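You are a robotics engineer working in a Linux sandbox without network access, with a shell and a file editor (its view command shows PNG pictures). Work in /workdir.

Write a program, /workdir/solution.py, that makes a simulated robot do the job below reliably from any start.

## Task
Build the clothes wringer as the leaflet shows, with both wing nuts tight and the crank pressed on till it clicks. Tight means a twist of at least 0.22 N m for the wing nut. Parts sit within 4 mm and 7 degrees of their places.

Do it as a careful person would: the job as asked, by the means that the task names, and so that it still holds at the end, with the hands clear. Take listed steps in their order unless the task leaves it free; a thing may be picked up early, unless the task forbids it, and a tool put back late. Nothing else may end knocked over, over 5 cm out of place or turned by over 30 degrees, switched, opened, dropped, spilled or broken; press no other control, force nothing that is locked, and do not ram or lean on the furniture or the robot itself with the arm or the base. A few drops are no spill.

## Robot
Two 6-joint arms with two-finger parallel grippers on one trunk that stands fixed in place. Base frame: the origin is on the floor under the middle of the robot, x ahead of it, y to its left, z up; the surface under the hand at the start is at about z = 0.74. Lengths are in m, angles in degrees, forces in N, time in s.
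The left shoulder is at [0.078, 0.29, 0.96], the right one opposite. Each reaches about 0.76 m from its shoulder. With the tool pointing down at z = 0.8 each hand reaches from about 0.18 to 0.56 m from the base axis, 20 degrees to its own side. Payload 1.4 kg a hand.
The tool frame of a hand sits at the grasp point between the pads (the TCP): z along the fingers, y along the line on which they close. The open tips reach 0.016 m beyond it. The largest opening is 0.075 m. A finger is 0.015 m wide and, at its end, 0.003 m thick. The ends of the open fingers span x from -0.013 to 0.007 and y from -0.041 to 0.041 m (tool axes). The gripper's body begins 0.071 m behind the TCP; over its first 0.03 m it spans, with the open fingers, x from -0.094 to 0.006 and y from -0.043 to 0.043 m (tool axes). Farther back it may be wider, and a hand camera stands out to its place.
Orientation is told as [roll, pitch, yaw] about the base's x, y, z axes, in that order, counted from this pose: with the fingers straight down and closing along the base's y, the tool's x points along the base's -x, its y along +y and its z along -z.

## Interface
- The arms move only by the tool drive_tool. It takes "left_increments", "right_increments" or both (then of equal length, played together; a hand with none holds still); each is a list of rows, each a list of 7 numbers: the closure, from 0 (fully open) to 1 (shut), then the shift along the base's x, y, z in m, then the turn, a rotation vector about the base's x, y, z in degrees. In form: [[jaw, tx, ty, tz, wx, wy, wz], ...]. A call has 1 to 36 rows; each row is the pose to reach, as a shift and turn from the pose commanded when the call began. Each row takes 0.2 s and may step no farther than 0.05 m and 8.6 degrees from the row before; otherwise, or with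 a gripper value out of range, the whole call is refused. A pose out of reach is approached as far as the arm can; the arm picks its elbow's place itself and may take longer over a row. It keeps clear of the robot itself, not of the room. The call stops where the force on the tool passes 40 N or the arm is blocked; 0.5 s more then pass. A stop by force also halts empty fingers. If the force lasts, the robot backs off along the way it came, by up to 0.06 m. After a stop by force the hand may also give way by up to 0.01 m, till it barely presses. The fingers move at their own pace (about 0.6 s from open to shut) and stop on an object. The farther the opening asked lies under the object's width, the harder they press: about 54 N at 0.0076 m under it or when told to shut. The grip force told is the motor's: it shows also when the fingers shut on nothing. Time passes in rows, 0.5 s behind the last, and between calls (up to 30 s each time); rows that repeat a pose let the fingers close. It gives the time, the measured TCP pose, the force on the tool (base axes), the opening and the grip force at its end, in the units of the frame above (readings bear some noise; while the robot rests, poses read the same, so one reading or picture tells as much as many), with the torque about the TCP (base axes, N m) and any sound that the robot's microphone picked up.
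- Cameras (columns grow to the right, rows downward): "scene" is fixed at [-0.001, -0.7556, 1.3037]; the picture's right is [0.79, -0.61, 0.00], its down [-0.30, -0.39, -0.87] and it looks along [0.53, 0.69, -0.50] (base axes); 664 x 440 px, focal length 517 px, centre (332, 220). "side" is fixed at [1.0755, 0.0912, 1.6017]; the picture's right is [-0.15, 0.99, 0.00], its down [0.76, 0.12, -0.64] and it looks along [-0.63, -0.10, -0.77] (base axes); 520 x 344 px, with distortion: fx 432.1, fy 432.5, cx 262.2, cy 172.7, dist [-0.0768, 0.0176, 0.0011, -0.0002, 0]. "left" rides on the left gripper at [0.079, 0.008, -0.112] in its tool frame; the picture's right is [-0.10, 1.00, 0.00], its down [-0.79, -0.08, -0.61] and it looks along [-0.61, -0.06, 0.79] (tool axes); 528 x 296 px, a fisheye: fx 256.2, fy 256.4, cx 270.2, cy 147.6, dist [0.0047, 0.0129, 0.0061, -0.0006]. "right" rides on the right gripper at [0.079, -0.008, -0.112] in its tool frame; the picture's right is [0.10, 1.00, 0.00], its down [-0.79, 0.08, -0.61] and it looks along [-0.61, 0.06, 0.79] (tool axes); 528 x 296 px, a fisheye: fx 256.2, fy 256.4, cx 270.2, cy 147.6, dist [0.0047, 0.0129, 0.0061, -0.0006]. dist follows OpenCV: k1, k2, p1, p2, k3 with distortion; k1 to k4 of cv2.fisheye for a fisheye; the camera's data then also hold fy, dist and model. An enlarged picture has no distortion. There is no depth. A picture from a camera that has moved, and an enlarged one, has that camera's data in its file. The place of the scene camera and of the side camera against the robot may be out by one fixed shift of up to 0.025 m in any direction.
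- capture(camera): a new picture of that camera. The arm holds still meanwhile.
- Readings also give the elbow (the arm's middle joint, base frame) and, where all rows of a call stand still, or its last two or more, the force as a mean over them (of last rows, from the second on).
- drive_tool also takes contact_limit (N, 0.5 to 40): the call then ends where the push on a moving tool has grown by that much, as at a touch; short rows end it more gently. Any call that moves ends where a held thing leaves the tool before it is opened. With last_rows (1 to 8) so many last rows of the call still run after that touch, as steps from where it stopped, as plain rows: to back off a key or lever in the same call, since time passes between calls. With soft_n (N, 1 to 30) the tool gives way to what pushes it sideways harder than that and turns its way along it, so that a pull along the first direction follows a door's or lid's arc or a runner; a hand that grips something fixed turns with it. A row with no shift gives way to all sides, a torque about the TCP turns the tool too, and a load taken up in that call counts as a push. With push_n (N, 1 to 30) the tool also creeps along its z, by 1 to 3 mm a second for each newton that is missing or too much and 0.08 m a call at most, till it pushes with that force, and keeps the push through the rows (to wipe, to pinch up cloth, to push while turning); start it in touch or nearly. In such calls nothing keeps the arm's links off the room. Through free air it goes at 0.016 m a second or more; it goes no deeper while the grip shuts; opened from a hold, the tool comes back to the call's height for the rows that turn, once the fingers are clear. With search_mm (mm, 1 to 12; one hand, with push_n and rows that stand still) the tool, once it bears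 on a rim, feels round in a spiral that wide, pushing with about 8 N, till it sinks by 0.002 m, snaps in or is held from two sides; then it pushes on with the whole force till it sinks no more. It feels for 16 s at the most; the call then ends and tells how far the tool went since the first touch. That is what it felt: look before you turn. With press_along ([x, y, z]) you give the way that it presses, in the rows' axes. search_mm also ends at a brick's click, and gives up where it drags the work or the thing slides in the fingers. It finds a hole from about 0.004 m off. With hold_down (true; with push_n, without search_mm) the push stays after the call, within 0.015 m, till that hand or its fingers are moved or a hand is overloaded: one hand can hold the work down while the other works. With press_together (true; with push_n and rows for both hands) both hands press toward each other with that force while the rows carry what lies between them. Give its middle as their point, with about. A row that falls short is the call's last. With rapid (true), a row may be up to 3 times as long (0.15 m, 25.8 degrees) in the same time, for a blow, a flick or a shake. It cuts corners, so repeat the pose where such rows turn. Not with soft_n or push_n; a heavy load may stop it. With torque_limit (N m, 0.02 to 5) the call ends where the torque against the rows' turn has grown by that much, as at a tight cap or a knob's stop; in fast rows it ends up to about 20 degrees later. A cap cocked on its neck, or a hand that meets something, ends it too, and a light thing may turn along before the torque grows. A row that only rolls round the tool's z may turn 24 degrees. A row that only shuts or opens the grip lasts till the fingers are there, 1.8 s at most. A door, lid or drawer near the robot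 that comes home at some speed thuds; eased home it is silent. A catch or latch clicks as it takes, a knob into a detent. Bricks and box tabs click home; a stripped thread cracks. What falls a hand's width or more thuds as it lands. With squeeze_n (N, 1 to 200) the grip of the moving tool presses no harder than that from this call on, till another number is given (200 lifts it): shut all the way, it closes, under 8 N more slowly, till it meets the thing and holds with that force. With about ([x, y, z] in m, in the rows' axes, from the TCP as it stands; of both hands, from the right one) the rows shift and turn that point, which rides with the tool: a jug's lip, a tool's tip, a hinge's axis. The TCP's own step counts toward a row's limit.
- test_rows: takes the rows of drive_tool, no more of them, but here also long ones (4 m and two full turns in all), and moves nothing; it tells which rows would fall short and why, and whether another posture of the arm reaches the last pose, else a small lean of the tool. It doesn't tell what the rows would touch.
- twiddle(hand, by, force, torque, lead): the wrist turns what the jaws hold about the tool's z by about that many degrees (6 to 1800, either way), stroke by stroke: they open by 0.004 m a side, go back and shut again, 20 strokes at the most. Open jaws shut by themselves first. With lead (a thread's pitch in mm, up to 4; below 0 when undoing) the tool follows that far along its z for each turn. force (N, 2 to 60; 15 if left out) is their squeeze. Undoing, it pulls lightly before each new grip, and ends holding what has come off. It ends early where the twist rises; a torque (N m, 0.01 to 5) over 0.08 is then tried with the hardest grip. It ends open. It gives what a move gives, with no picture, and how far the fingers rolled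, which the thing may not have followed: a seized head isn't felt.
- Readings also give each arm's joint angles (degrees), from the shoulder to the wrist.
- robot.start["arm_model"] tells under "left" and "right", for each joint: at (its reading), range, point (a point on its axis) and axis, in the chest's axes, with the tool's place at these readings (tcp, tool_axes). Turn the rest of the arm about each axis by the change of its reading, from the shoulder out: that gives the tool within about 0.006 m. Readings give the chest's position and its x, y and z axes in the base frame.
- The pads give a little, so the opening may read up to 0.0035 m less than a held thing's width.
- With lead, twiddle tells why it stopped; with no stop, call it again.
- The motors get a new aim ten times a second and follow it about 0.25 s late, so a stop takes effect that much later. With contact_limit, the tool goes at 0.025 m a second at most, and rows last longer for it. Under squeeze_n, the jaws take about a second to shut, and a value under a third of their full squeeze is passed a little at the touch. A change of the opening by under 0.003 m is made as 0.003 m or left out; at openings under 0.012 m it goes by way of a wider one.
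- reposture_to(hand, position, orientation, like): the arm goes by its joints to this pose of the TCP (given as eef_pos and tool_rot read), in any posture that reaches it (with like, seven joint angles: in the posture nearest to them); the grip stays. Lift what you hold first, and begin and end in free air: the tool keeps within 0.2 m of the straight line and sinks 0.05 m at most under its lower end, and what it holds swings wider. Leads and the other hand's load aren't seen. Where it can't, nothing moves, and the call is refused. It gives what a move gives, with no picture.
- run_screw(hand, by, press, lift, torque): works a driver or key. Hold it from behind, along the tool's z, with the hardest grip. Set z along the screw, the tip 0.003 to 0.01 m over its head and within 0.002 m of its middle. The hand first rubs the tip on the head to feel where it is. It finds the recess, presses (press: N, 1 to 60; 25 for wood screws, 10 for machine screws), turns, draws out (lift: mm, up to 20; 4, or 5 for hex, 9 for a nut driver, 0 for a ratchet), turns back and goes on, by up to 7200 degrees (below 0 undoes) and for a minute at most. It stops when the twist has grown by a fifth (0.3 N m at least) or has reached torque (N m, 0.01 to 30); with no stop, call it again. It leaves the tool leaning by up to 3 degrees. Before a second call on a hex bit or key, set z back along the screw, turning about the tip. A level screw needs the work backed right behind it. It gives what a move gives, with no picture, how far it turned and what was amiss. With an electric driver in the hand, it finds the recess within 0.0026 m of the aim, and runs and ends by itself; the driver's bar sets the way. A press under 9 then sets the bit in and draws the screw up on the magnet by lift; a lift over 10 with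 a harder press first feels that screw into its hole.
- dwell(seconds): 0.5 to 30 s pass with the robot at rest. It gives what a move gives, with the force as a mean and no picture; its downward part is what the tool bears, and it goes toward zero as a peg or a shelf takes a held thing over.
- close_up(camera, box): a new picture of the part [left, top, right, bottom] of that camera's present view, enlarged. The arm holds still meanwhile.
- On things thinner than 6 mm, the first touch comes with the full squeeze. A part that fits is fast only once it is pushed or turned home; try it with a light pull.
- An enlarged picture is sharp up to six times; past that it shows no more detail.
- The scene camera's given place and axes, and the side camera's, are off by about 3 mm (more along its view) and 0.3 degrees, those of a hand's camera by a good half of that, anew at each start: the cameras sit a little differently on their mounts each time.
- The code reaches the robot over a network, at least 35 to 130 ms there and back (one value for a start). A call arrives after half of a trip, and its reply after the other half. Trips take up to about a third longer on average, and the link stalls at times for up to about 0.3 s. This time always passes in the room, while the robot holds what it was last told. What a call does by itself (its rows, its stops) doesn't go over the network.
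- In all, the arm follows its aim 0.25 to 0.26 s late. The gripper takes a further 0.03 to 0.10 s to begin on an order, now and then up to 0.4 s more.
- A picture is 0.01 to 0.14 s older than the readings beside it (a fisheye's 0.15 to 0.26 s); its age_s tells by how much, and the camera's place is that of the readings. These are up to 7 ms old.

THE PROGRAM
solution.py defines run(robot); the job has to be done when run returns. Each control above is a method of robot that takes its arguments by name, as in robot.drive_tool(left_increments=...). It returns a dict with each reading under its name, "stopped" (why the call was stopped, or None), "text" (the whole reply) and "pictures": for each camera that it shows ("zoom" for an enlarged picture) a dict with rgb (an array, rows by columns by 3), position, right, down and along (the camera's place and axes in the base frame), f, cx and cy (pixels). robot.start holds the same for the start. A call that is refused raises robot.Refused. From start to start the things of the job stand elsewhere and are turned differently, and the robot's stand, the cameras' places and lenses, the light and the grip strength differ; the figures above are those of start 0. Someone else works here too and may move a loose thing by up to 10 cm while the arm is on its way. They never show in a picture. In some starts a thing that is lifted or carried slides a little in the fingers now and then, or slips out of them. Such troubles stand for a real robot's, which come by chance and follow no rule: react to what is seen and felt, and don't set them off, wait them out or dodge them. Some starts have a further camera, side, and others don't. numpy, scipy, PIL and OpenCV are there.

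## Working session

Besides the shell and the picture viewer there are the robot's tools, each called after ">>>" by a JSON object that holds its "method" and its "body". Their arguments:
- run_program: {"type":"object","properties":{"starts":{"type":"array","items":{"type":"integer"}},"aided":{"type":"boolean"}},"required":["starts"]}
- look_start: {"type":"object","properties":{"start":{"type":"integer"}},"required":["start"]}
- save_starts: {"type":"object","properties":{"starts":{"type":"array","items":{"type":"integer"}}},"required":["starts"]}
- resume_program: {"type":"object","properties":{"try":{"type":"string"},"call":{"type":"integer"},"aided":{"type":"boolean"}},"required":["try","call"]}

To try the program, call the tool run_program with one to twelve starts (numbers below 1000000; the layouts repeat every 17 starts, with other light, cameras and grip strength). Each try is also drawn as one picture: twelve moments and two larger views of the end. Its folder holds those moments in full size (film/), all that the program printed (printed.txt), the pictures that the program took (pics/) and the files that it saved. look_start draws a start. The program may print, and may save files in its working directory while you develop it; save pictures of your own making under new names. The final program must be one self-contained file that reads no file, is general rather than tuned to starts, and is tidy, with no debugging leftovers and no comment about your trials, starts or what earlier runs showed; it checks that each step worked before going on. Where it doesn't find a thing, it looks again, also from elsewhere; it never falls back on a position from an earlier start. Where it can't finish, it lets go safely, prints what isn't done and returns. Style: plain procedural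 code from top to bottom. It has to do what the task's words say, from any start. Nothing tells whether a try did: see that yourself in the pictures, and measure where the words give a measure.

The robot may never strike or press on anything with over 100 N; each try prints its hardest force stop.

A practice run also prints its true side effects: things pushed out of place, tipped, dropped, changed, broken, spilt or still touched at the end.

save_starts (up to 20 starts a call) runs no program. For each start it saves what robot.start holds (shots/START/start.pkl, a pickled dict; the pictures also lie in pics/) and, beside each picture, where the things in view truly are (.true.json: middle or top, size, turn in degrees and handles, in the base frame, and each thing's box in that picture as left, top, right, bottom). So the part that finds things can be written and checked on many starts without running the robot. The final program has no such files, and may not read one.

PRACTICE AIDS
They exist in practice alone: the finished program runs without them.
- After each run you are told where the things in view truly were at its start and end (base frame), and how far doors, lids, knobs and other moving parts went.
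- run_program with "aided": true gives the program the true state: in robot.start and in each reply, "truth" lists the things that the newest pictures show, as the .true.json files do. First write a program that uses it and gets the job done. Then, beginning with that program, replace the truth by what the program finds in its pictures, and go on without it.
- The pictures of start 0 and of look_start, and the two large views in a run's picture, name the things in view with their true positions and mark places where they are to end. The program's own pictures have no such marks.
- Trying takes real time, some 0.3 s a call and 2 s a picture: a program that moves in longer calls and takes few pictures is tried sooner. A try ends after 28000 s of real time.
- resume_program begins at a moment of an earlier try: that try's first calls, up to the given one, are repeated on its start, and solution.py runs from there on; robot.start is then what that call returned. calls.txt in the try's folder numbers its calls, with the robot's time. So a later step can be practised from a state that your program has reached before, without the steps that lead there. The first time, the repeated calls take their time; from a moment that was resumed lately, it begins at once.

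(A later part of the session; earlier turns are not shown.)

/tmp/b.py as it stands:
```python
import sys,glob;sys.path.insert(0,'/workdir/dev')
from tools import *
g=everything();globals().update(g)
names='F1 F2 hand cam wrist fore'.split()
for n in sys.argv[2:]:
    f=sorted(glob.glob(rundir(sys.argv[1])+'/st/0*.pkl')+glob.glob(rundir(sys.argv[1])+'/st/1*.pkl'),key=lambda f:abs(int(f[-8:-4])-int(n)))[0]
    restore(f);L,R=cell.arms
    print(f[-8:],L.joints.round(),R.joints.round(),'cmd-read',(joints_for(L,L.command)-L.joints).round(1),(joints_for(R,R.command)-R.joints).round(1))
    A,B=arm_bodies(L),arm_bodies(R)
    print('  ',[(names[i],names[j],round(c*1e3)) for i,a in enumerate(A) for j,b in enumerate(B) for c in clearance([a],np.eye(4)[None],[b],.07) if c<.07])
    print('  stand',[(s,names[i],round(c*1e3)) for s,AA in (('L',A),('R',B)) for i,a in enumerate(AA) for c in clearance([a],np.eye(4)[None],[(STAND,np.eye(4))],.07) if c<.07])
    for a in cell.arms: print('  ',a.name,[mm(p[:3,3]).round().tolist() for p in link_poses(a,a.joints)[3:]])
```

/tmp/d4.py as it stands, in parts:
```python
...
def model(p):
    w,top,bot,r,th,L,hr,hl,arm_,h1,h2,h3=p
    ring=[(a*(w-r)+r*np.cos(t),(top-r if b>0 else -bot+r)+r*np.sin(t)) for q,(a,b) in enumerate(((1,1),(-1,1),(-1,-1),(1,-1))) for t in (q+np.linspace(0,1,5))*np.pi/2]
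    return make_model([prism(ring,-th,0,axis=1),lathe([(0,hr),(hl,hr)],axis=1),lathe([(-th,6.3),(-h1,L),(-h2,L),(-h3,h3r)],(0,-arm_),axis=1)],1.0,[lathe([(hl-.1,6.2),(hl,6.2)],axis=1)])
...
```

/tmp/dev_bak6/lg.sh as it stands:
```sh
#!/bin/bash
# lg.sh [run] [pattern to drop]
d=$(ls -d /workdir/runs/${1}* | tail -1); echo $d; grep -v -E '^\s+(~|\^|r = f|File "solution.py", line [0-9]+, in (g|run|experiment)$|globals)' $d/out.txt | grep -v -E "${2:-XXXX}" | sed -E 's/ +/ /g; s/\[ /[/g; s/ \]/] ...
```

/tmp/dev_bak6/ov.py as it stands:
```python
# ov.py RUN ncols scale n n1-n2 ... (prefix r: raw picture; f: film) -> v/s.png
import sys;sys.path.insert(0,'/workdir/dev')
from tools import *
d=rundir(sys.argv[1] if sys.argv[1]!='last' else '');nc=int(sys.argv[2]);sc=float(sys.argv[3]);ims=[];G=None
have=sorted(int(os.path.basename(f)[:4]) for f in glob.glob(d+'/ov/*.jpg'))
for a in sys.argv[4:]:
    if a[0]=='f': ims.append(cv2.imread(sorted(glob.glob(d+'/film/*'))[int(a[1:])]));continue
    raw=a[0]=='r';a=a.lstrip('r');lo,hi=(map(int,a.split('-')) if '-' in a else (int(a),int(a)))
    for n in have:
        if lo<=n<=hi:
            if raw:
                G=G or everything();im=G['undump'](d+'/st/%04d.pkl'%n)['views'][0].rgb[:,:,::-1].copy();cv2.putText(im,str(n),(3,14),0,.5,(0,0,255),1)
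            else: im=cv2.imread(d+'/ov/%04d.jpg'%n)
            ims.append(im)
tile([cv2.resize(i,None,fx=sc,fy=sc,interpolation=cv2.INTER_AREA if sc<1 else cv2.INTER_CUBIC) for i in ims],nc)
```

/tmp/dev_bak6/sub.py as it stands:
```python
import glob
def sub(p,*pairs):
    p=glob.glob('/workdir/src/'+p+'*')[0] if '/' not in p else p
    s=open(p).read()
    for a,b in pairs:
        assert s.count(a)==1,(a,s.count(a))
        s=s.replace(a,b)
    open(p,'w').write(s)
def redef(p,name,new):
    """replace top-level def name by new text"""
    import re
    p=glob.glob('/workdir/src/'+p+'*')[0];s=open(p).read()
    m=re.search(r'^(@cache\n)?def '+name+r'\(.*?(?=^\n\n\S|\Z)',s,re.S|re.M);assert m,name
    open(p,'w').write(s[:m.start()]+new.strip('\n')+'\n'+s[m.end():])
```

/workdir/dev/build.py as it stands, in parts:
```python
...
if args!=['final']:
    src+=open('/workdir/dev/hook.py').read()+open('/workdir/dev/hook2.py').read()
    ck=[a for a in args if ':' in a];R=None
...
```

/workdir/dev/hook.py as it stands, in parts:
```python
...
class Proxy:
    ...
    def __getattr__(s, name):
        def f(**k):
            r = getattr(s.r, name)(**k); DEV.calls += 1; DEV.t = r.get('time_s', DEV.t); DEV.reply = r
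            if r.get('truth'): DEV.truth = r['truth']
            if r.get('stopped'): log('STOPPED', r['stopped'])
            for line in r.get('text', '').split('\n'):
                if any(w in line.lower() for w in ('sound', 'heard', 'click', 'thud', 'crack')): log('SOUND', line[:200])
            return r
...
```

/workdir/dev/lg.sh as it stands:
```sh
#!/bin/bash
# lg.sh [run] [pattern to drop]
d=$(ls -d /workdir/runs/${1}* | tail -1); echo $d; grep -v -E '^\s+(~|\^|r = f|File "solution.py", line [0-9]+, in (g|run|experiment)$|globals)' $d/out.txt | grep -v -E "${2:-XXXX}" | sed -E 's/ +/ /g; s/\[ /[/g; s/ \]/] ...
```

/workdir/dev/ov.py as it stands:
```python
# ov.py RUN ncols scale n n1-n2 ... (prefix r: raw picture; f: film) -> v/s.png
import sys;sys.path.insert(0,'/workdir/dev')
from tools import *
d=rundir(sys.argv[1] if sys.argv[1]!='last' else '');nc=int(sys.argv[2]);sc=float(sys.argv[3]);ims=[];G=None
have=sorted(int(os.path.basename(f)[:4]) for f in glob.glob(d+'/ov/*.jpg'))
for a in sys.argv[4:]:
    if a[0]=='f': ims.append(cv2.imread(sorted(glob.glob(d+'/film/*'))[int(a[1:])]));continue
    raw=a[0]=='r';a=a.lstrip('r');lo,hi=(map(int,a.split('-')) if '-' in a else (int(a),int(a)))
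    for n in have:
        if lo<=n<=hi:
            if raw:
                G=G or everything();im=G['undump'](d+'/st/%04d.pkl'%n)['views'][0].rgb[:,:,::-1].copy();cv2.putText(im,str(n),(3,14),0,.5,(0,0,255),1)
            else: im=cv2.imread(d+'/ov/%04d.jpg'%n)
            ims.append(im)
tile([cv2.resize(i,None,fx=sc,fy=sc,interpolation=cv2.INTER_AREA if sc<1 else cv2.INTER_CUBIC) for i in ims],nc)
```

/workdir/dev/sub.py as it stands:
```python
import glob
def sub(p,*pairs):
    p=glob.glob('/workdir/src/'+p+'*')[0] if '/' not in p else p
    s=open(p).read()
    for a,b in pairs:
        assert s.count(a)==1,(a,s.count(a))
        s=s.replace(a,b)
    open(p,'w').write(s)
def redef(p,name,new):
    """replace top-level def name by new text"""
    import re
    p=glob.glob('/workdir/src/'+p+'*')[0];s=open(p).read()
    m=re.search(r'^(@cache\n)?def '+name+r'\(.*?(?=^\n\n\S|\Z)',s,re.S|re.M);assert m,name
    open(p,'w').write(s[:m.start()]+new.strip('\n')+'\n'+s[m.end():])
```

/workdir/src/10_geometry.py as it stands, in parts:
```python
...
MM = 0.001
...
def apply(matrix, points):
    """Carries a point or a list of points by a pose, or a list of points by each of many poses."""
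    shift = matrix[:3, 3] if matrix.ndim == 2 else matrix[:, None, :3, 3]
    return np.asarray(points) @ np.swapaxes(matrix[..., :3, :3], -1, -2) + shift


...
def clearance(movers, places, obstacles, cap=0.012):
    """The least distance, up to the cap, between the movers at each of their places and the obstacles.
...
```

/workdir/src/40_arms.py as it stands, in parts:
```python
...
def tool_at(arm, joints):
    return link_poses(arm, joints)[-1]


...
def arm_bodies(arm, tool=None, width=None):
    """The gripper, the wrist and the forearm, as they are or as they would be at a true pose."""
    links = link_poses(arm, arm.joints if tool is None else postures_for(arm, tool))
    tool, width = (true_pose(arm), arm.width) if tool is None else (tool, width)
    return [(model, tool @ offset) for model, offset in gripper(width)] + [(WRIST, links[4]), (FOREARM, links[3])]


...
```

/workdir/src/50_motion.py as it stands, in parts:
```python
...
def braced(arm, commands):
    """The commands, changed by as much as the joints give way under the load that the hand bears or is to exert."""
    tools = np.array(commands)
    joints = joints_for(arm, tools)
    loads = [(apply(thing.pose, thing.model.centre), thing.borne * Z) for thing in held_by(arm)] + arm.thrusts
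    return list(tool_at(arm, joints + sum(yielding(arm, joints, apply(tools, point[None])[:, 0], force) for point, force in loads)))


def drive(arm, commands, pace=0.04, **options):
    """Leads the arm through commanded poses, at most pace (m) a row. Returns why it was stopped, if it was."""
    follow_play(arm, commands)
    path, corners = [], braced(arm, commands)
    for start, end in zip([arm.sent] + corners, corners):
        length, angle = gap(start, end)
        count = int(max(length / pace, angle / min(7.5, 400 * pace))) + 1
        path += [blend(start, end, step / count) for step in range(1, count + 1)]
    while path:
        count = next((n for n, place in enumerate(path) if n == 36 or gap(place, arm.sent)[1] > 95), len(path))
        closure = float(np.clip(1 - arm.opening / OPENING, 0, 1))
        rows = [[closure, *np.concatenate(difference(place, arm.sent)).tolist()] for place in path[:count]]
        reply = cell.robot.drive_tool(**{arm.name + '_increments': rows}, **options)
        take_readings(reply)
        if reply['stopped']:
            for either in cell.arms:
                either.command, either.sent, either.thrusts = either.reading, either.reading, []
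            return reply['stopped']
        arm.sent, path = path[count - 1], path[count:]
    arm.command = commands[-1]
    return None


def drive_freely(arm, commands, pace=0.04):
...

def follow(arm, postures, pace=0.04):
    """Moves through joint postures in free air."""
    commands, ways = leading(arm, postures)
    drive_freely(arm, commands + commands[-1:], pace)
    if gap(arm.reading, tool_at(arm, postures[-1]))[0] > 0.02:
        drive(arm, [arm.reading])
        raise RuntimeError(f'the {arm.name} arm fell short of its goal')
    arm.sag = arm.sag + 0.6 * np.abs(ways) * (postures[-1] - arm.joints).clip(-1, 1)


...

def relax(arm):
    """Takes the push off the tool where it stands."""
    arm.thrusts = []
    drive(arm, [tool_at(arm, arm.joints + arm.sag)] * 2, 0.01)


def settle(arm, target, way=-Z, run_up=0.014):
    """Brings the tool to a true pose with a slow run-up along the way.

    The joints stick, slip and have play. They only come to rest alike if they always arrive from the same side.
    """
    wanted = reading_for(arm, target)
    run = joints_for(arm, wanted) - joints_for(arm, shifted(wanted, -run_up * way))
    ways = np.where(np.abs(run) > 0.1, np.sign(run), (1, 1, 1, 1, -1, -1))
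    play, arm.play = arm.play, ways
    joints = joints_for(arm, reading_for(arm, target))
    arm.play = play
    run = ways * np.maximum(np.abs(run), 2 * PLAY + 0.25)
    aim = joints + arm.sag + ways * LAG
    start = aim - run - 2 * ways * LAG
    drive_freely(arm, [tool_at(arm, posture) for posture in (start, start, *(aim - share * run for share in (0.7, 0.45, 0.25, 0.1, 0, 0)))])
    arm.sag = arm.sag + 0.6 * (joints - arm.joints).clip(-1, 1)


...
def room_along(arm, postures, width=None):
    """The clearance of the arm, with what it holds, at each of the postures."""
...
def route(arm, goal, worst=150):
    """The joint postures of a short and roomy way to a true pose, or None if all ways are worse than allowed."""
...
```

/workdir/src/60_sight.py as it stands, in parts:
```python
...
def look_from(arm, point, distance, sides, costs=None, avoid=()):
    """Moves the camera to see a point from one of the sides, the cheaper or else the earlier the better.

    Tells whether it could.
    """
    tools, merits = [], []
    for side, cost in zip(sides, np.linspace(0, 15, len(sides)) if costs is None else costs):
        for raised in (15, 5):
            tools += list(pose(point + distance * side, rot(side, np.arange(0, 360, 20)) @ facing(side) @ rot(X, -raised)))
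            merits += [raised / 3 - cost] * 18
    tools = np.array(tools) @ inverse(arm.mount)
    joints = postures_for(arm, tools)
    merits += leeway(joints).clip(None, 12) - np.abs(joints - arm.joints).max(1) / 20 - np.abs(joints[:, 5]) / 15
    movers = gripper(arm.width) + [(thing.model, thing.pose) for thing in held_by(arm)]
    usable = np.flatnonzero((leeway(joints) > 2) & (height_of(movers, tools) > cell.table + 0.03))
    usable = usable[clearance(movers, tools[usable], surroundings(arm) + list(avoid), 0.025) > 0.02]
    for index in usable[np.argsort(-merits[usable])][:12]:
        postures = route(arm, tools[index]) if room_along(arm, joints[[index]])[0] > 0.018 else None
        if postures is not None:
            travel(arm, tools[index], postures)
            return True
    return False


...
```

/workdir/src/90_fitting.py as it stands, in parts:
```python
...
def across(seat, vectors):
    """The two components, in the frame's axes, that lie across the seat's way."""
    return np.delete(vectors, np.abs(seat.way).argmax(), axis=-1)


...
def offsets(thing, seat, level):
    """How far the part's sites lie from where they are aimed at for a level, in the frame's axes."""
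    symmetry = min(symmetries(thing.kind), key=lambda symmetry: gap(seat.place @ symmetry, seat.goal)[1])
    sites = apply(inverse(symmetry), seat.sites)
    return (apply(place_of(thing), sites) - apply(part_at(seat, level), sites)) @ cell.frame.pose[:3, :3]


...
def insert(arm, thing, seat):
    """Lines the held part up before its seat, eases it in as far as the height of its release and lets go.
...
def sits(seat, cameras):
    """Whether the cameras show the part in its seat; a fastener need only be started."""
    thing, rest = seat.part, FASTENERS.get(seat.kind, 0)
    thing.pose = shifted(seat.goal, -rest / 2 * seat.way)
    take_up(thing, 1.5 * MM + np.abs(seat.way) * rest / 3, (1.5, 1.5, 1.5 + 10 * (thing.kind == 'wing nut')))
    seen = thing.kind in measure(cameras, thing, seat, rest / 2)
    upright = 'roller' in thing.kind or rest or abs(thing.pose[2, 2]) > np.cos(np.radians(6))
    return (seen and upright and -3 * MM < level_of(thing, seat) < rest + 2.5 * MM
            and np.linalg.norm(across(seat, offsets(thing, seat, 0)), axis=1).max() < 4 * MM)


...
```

```bash
cd /workdir; python3 - <<'E'
import sys;sys.path.insert(0,'/workdir/dev')
from sub import *
sub('50',("""            return reply['stopped']
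""","""            return reply['stopped']
        if 'out of reach' in reply['text']:
            arm.command = tool_at(arm, arm.joints + arm.sag)
            arm.sent = braced(arm, [arm.command])[0]
            return 'a pose was out of reach'
"""),("""        drive(arm, [arm.reading])
        raise""","""        relax(arm)
        raise"""),
("    arm.sag = arm.sag + 0.6 * np.abs(ways) * (postures[-1] - arm.joints).clip(-1, 1)\n","    learn_sag(arm, np.abs(ways) * (postures[-1] - arm.joints))\n"),
("    arm.sag = arm.sag + 0.6 * (joints - arm.joints).clip(-1, 1)\n","    learn_sag(arm, joints - arm.joints)\n"),
("def follow(arm, postures","""def learn_sag(arm, missed):
    arm.sag = (arm.sag + 0.6 * missed.clip(-1, 1)).clip(-2.5, 2.5)


def follow(arm, postures"""))
sub('60',("""        postures = route(arm, tools[index]) if room_along(arm, joints[[index]])[0] > 0.018 else None
""","""        apart = clearance(arm_bodies(arm, tools[index]), np.eye(4)[None], avoid, 0.025)[0]
        postures = route(arm, tools[index]) if min(apart, room_along(arm, joints[[index]])[0]) > 0.018 else None
"""),("usable[np.argsort(-merits[usable])][:12]","usable[np.argsort(-merits[usable])][:30]"))
sub('/workdir/dev/hook.py',("('sound', 'heard', 'click', 'thud', 'crack')","('sound', 'heard', 'click', 'thud', 'crack', 'out of reach')"))
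sub('90',("""            and np.linalg.norm(across(seat, offsets(thing, seat, 0)), axis=1).max() < 4 * MM)""","""            and np.linalg.norm(across(seat, shift)) < 3.8 * MM and np.abs(across(seat, offsets(thing, seat, 0))).max() < 6 * MM)"""),
("""    return (seen and upright""","""    shift = apply(thing.pose, thing.model.centre) - apply(seat.goal, thing.model.centre) if not rest else offsets(thing, seat, 0)[0]
    return (seen and upright"""))
E
dev/lg.sh 038_start9 " fit " | sed -n '35,64p;108,126p' | cut -c1-150; python3 /tmp/b.py 038_start9 227 257 285 388 465 | grep -v -E "left|right"; grep -B30 "" /dev/null; python3 - <<'E'
import numpy as np
np.set_printoptions(suppress=True,precision=1,linewidth=200)
for l in open('/workdir/runs/038_start9/sag.txt'):
    w=l.split();v=np.array(w[1:],float)
    if np.abs(v[8:14]-v[2:8]-v[20:26]).max()>2.5: print(w[0][:3],int(v[0]),v[1],v[2:8],v[8:14]-v[2:8],v[20:26])
E
```

```text
[105 231s] TAKE l bottom bearing [-98.9 -30.7 15.] w27 tilt39 yaw-129 [-11. 0. 18.]
bottom bearing: the bottom bearing was missed by the fingers, which shut to 0 mm
[115 254s] RECOVER
[123 271s] SEARCH
[146 352s] TAKE l bottom bearing [-182.4 197.5 23.3] w27 tilt9 yaw103 [-11. 0. 3.]
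bottom bearing: the bottom bearing is not where it was
[149 384s] RECOVER
[157 400s] SEARCH
[161 407s] TAKE l bottom bearing [-217.2 296.7 25.4] w27 tilt16 yaw179 [-11. 0. 14.]
bottom bearing: the bottom bearing was missed by the fingers, which shut to 0 mm
[170 449s] RECOVER
[178 460s] SEARCH
[183 468s] TAKE l bottom bearing [-254.1 239.7 11.4] w27 tilt11 yaw-130 [11. 0. 14.]
[191 486s] took 26.3 [0.1 0. 0.2] [0. 0.1 0.]
[193 487s] SETDOWN [-196.5 76.4 7.2] tilt11 yaw123
[200 510s] TAKE r bottom bearing [-196.5 76.4 17.2] w27 tilt40 yaw120 [11. 0. 18.]
[208 525s] took 26.3 [-0.3 -0. 0.4] [0. 0. 0.]
[210 527s] INSERT r bottom bearing [0. -126. 70.] h37 tilt41 yaw-0
[214 535s] M r L133 [-2.6 -125.8 198.7] [-0.8 14. -0.6] v [0.7] F [0. 0. 1.]
[217 544s] M l UNSEEN L133 [-3.1 -126.5 197.9] [-0.8 14.1 -0.6] v [0.8] F [-1. 0. 1.]
[218 544s] M l UNSEEN L133 [-3.1 -126.5 197.9] [-0.8 14.1 -0.6] v [0.9] F [-1. 0. 1.]
[219 548s] settle r [-0.1 -0.1 -0.6] [-0.1 0.3 0.]
[221 548s] M lr L119 [0.1 -127.5 192.2] [-0.3 0.3 -0.9] v [0.7] F [0. -0. 1.]
[222 552s] settle r [-0.5 -0.4 -0.4] [-0.1 0.1 -0.1]
[224 552s] M lr L119 [-0.2 -126. 185.] [-0. 0.1 -0.1] v [0.6] F [-0. -0. 1.]
[227 556s] M lr L105 [0.7 -125.5 176.4] [-0.1 -0.2 -0.2] v [0.6] F [-2. -1. 3.]
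bottom bearing: the right arm fell short of its goal
[229 562s] RECOVER
[242 594s] INSERT r bottom bearing [0. -126. 70.] h17 tilt55 yaw0
[245 598s] M r L133 [0.6 -125.2 201.5] [-1.3 0.4 0.4] v [0.9] F [0. -0. 2.]
[343 776s] == CK bottom bearing wall 1321 cpu 350
[344 787s] TAKE l grey roller [-7.9 220.3 29.4] w44 tilt19 yaw-53 [-1. -20. -3.9]
[352 803s] took 42.8 [0. -0.3 0.1] [0.2 0. -0.]
[354 805s] INSERT l grey roller [0. 0. 89.2] h1 tilt61 yaw-6
[358 813s] M l NOFRAME L126 [-1.7 -0.4 222.2] [-0.4 0.3 -0.1] v [1.4 1.4] F [0. -0. -4.]
[360 820s] M r NOFRAME L126 [-1.1 -3. 220.4] [-0.2 0.1 -0.3] v [1. 1.] F [0. -0. -3.]
[362 820s] M r L126 [-2.8 -0.4 219.9] [-0.1 0.3 -0.4] v [0.5 0.3] F [0. -0. -3.]
[363 825s] settle l [0.7 2.8 2.3] [0.1 0.2 0.4]
[366 825s] M rl L112 [0.7 3.1 203.1] [0.1 0. 0.4] v [0.5 0.3] F [-1. -1. -4.]
[367 831s] settle l [0.6 0.9 0.2] [-0. 0.2 0.2]
[370 831s] M rl L112 [0.5 0.8 201.5] [-0. 0.1 0.3] v [0.5 0.3] F [-1. 1. -3.]
[374 836s] M rl L98 [1. -0.8 193.3] [-1.2 -0.3 0.5] v [0.4 0.3] F [-1. -0. -3.]
[378 840s] M rl L98 [0.7 -0.7 192.7] [-1.2 -0.3 0.6] v [0.4 0.3] F [-0. -1. -3.]
[381 848s] settle l [-1.2 0.8 8.5] [0. -0.1 0.2]
[384 848s] M rl L112 [-2.9 2.3 209.6] [0.1 -0.2 0.2] v [0.4 0.3] F [-0. -0. -3.]
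[388 855s] M rl L98 [-2. 2.3 187.9] [0.2 -0.4 0.2] v [0.4 0.3] F [1. 0. -2.]
grey roller: the left arm fell short of its goal
[390 860s] RECOVER
[397 872s] INSERT l grey roller [0. 0. 89.2] h1 tilt31 yaw-16
0227.pkl [-37.  25.  87.  13. -41.  77.] [ 27.  -4. 119.  11. -20.  11.] cmd-read [ 0.  -0.2  0.7 -1.1 -0.3  0.5] [-0.1  0.5  0.9 -1.2  0.2 -0.6]
   [('F1', 'F1', 32), ('F1', 'F2', 68), ('F1', 'hand', 30), ('F1', 'cam', 67), ('F1', 'wrist', 41), ('F2', 'F1', 40), ('F2', 'F2', 68), ('F2', 'hand', 39), ('F2', 'wrist', 49), ('hand', 'F1', 58), ('hand', 'hand', 50), ('hand', 'wrist', 38), ('wrist', 'wrist', 51)]
  stand []
0257.pkl [-28.  57.  33.  58. -57. -61.] [ 27.  -4. 120.  10. -19.  11.] cmd-read [ 0.1  1.1 -1.  -0.1 -0.5 -0.1] [ 0.2  0.5  0.4 -0.7 -0.3 -0.2]
   [('F1', 'F1', 41), ('F1', 'hand', 56), ('F2', 'F1', 28), ('F2', 'F2', 47), ('F2', 'hand', 40)]
  stand []
0285.pkl [-27.  52.  50.  30. -63. -49.] [ 27.  -4. 126.  -5. -21.   6.] cmd-read [-0.   0.3  0.5 -0.9 -0.5 -0.3] [ 0.1  1.   0.6 -0.7  0.2 -0.4]
   [('F1', 'F1', 50), ('F2', 'F1', 23), ('F2', 'F2', 64), ('F2', 'hand', 34)]
  stand [('R', 'fore', 68)]
0388.pkl [-57.  37.  76.  20.  45.  50.] [-1.  7. 77. 78. 49. 59.] cmd-read [ 0.2  2.7  2.2 -3.5 -0.8 -0.2] [ 0.2  0.3  0.1 -0.7  0.8  0.4]
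   [('F1', 'F2', 53), ('hand', 'F1', 56), ('hand', 'F2', 40), ('wrist', 'F1', 18), ('wrist', 'F2', -15), ('wrist', 'hand', 37)]
  stand []
0465.pkl [-56.  36.  76.  19.  41.  50.] [-3. 21. 70. 89. 66. 56.] cmd-read [ 1.   3.9  1.7  1.  -4.4 -3.1] [0.1 0.3 0.1 0.1 1.  0.7]
   [('F1', 'F1', 62), ('F1', 'F2', 45), ('hand', 'F1', 62), ('hand', 'F2', 34), ('wrist', 'F1', 34), ('wrist', 'F2', -13), ('wrist', 'hand', 37)]
  stand []
fol -1 0.0 [ 27.1   2.1 126.5 -16.7 -23.9   9. ] [-0.4  4.4  2.1  7.7  5.5  1.5] [-0.2 -0.4  0.3 -0.9  0.3 -0.1]
fol -1 0.0 [ 27.3   5.2 128.1 -25.4 -25.1   7.8] [-0.   5.5  2.7  9.7  6.6  3.6] [-0.  -0.2  0.3 -0.8  0.   0.1]
fol -1 0.0 [ 27.3  10.2 133.5 -44.7 -25.8   4.1] [-0.5  5.3  1.5 12.3  5.9  2.9] [-0.1 -0.2  0.1 -0.7  0.2 -0.2]
fol 1 5.4 [-57.2  37.1  76.9  18.6  44.9  50.3] [  0.3  13.4   6.4 -17.7  -1.2  -0.7] [-0.1  1.2  2.  -2.5 -0.2  0.4]
fol 1 5.4 [-57.   49.    7.3  78.2  44.2  49.5] [  7.3   1.9  26.3  -7.1 -26.3  -8.9] [-0.1  1.2  2.  -2.5 -0.2  0.4]
fol 1 5.4 [-56.9  34.7  75.   17.6  45.1  55.7] [ 1.  -0.1  2.   1.5 -4.2 -3.4] [-0.1  1.2  2.  -2.5 -0.2  0.4]
set 1 5.4 [-56.6  35.1  75.8  16.6  45.5  55. ] [ 0.9  2.2  1.4  2.2 -4.2 -4.1] [ 0.4  0.8  1.7 -1.9 -0.8 -0.2]
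set 1 5.4 [-56.3  35.3  75.7  17.   44.6  54.3] [ 0.9  2.3  1.2  2.1 -4.3 -3.6] [ 0.6  1.2  1.3 -1.3 -1.4 -0.8]
fol 1 5.4 [-56.   36.9  77.   18.3  41.4  49.8] [ 0.9 15.2  0.4 -8.5 -2.1 -5.1] [ 0.7  2.   1.3  0.8 -4.  -2.9]
fol -1 0.0 [ -6.5  23.2  64.7 100.9  68.9  47.2] [-1.2  1.6 -2.4  4.4 -0.7 -3.5] [ 0.  -0.2  0.  -0.3  0.3  0.4]
fol 1 5.4 [-54.9  44.5   7.9  73.5  35.4  55.7] [  6.7  12.2  13.8   7.3 -22.7 -20. ] [ 0.7  2.   1.3  0.8 -4.  -2.9]
fol 1 5.4 [-56.6  62.1  10.1  62.4  39.8  45.7] [  -1.9  -16.    82.1 -100.2   12.9   34. ] [ 0.7  2.   1.3  0.8 -4.  -2.9]
fol 1 5.4 [-48.3  55.   24.1  78.8  13.6  37.6] [-0.   1.  -0.9  1.4 -0.9 -1.4] [ 0.7  2.   1.3  0.8 -4.  -2.9]
```

```bash
cd /workdir; dev/lg.sh 038_start9 | grep -A14 "105 231s. TAKE" | cut -c1-150; python3 dev/ov.py 038_start9 4 0.75 106-114 r111 r110 226-235 257 285
```

```text
[105 231s] TAKE l bottom bearing [-98.9 -30.7 15.] w27 tilt39 yaw-129 [-11. 0. 18.]
[108 240s] fit l bottom bearing 0.71 n281 x1 e81 [1.7 3.5 -1.9] [-0.9 0.3 0.1]
[110 242s] fit l bottom bearing 0.73 n260 x2 e80 [0.4 1.2 0.4] [0.9 -0.1 -0.3]
bottom bearing: the bottom bearing was missed by the fingers, which shut to 0 mm
[115 254s] RECOVER
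[123 271s] fit l frame 0.69 n127 x5 e33 [1.3 -2.7 3.6] [-0.4 0.1 0.1]
[123 271s] SEARCH
[126 279s] fit r frame 0.64 n200 x2 e44 [-1.5 -2.3 -1.2] [0. 0. -0.1]
[128 282s] fit r frame 0.73 n143 x3 e43 [1.2 1.7 1.2] [0. 0.2 -0.1]
[130 293s] fit r frame 0.69 n150 x4 e39 [-0.7 0.4 -0.4] [-0.2 0.6 -0.3]
[132 296s] fit r frame 0.70 n181 x1 e50 [1. 0.7 -0.7] [0.1 -0. 0.1]
[134 310s] fit r frame 0.68 n90 x2 e23 [0.5 -1. 2.1] [-0. -0.4 0.]
[136 314s] fit r frame 0.70 n111 x4 e29 [0.3 1. -1.9] [-0.3 0.1 0.6]
[140 331s] fit l frame 0.61 n239 x2 e44 [-0.8 1.9 -1.2] [0.4 -0. -0.2]
[140 331s] fit l frame 0.61 n239 x1 e44 BOLD [-0.9 1.7 -1.1] [0.3 0. -0.1]
```

View /workdir/v/s.png

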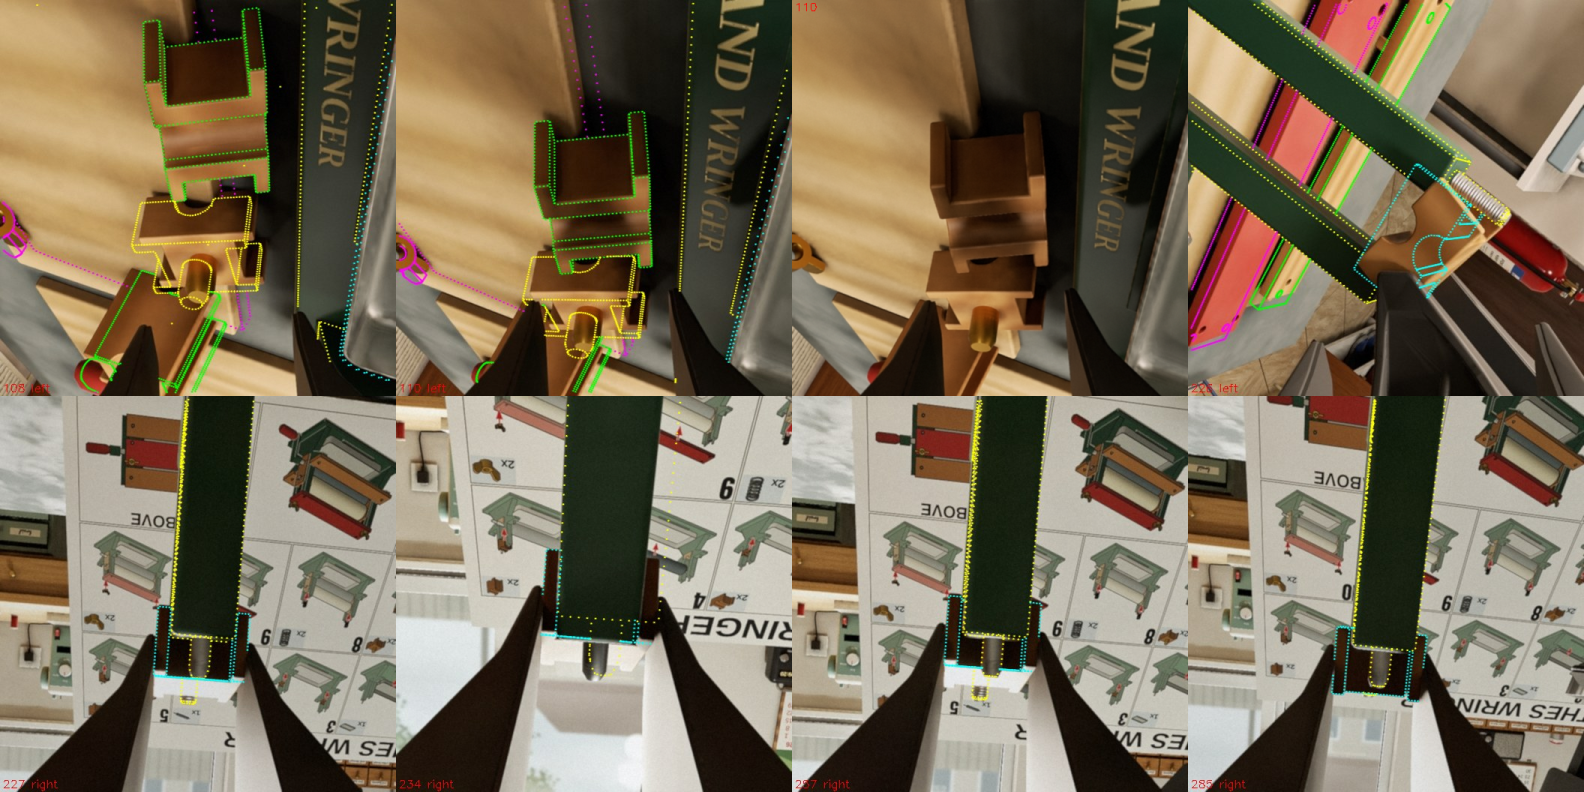

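```bash
cd /workdir; wc -l src/*.py; ls runs | tail -20
```

```text
   203 src/10_geometry.py
   156 src/20_models.py
   201 src/30_vision.py
   204 src/40_arms.py
   240 src/50_motion.py
   166 src/60_sight.py
   221 src/65_search.py
   136 src/70_survey.py
   277 src/75_grips.py
    45 src/80_seats.py
   174 src/85_handling.py
   104 src/88_nuts.py
    83 src/89_crank.py
   194 src/90_fitting.py
    87 src/95_job.py
  2491 total
023_start0
024_start0
025_start0
026_start0
027_start0
028_start0
029_start0
030_start0
031_start0
032_start0
033_start0
034_start0
035_start0
036_start0
037_start0
038_start2
038_start4
038_start9
039_start2
040_start2
```

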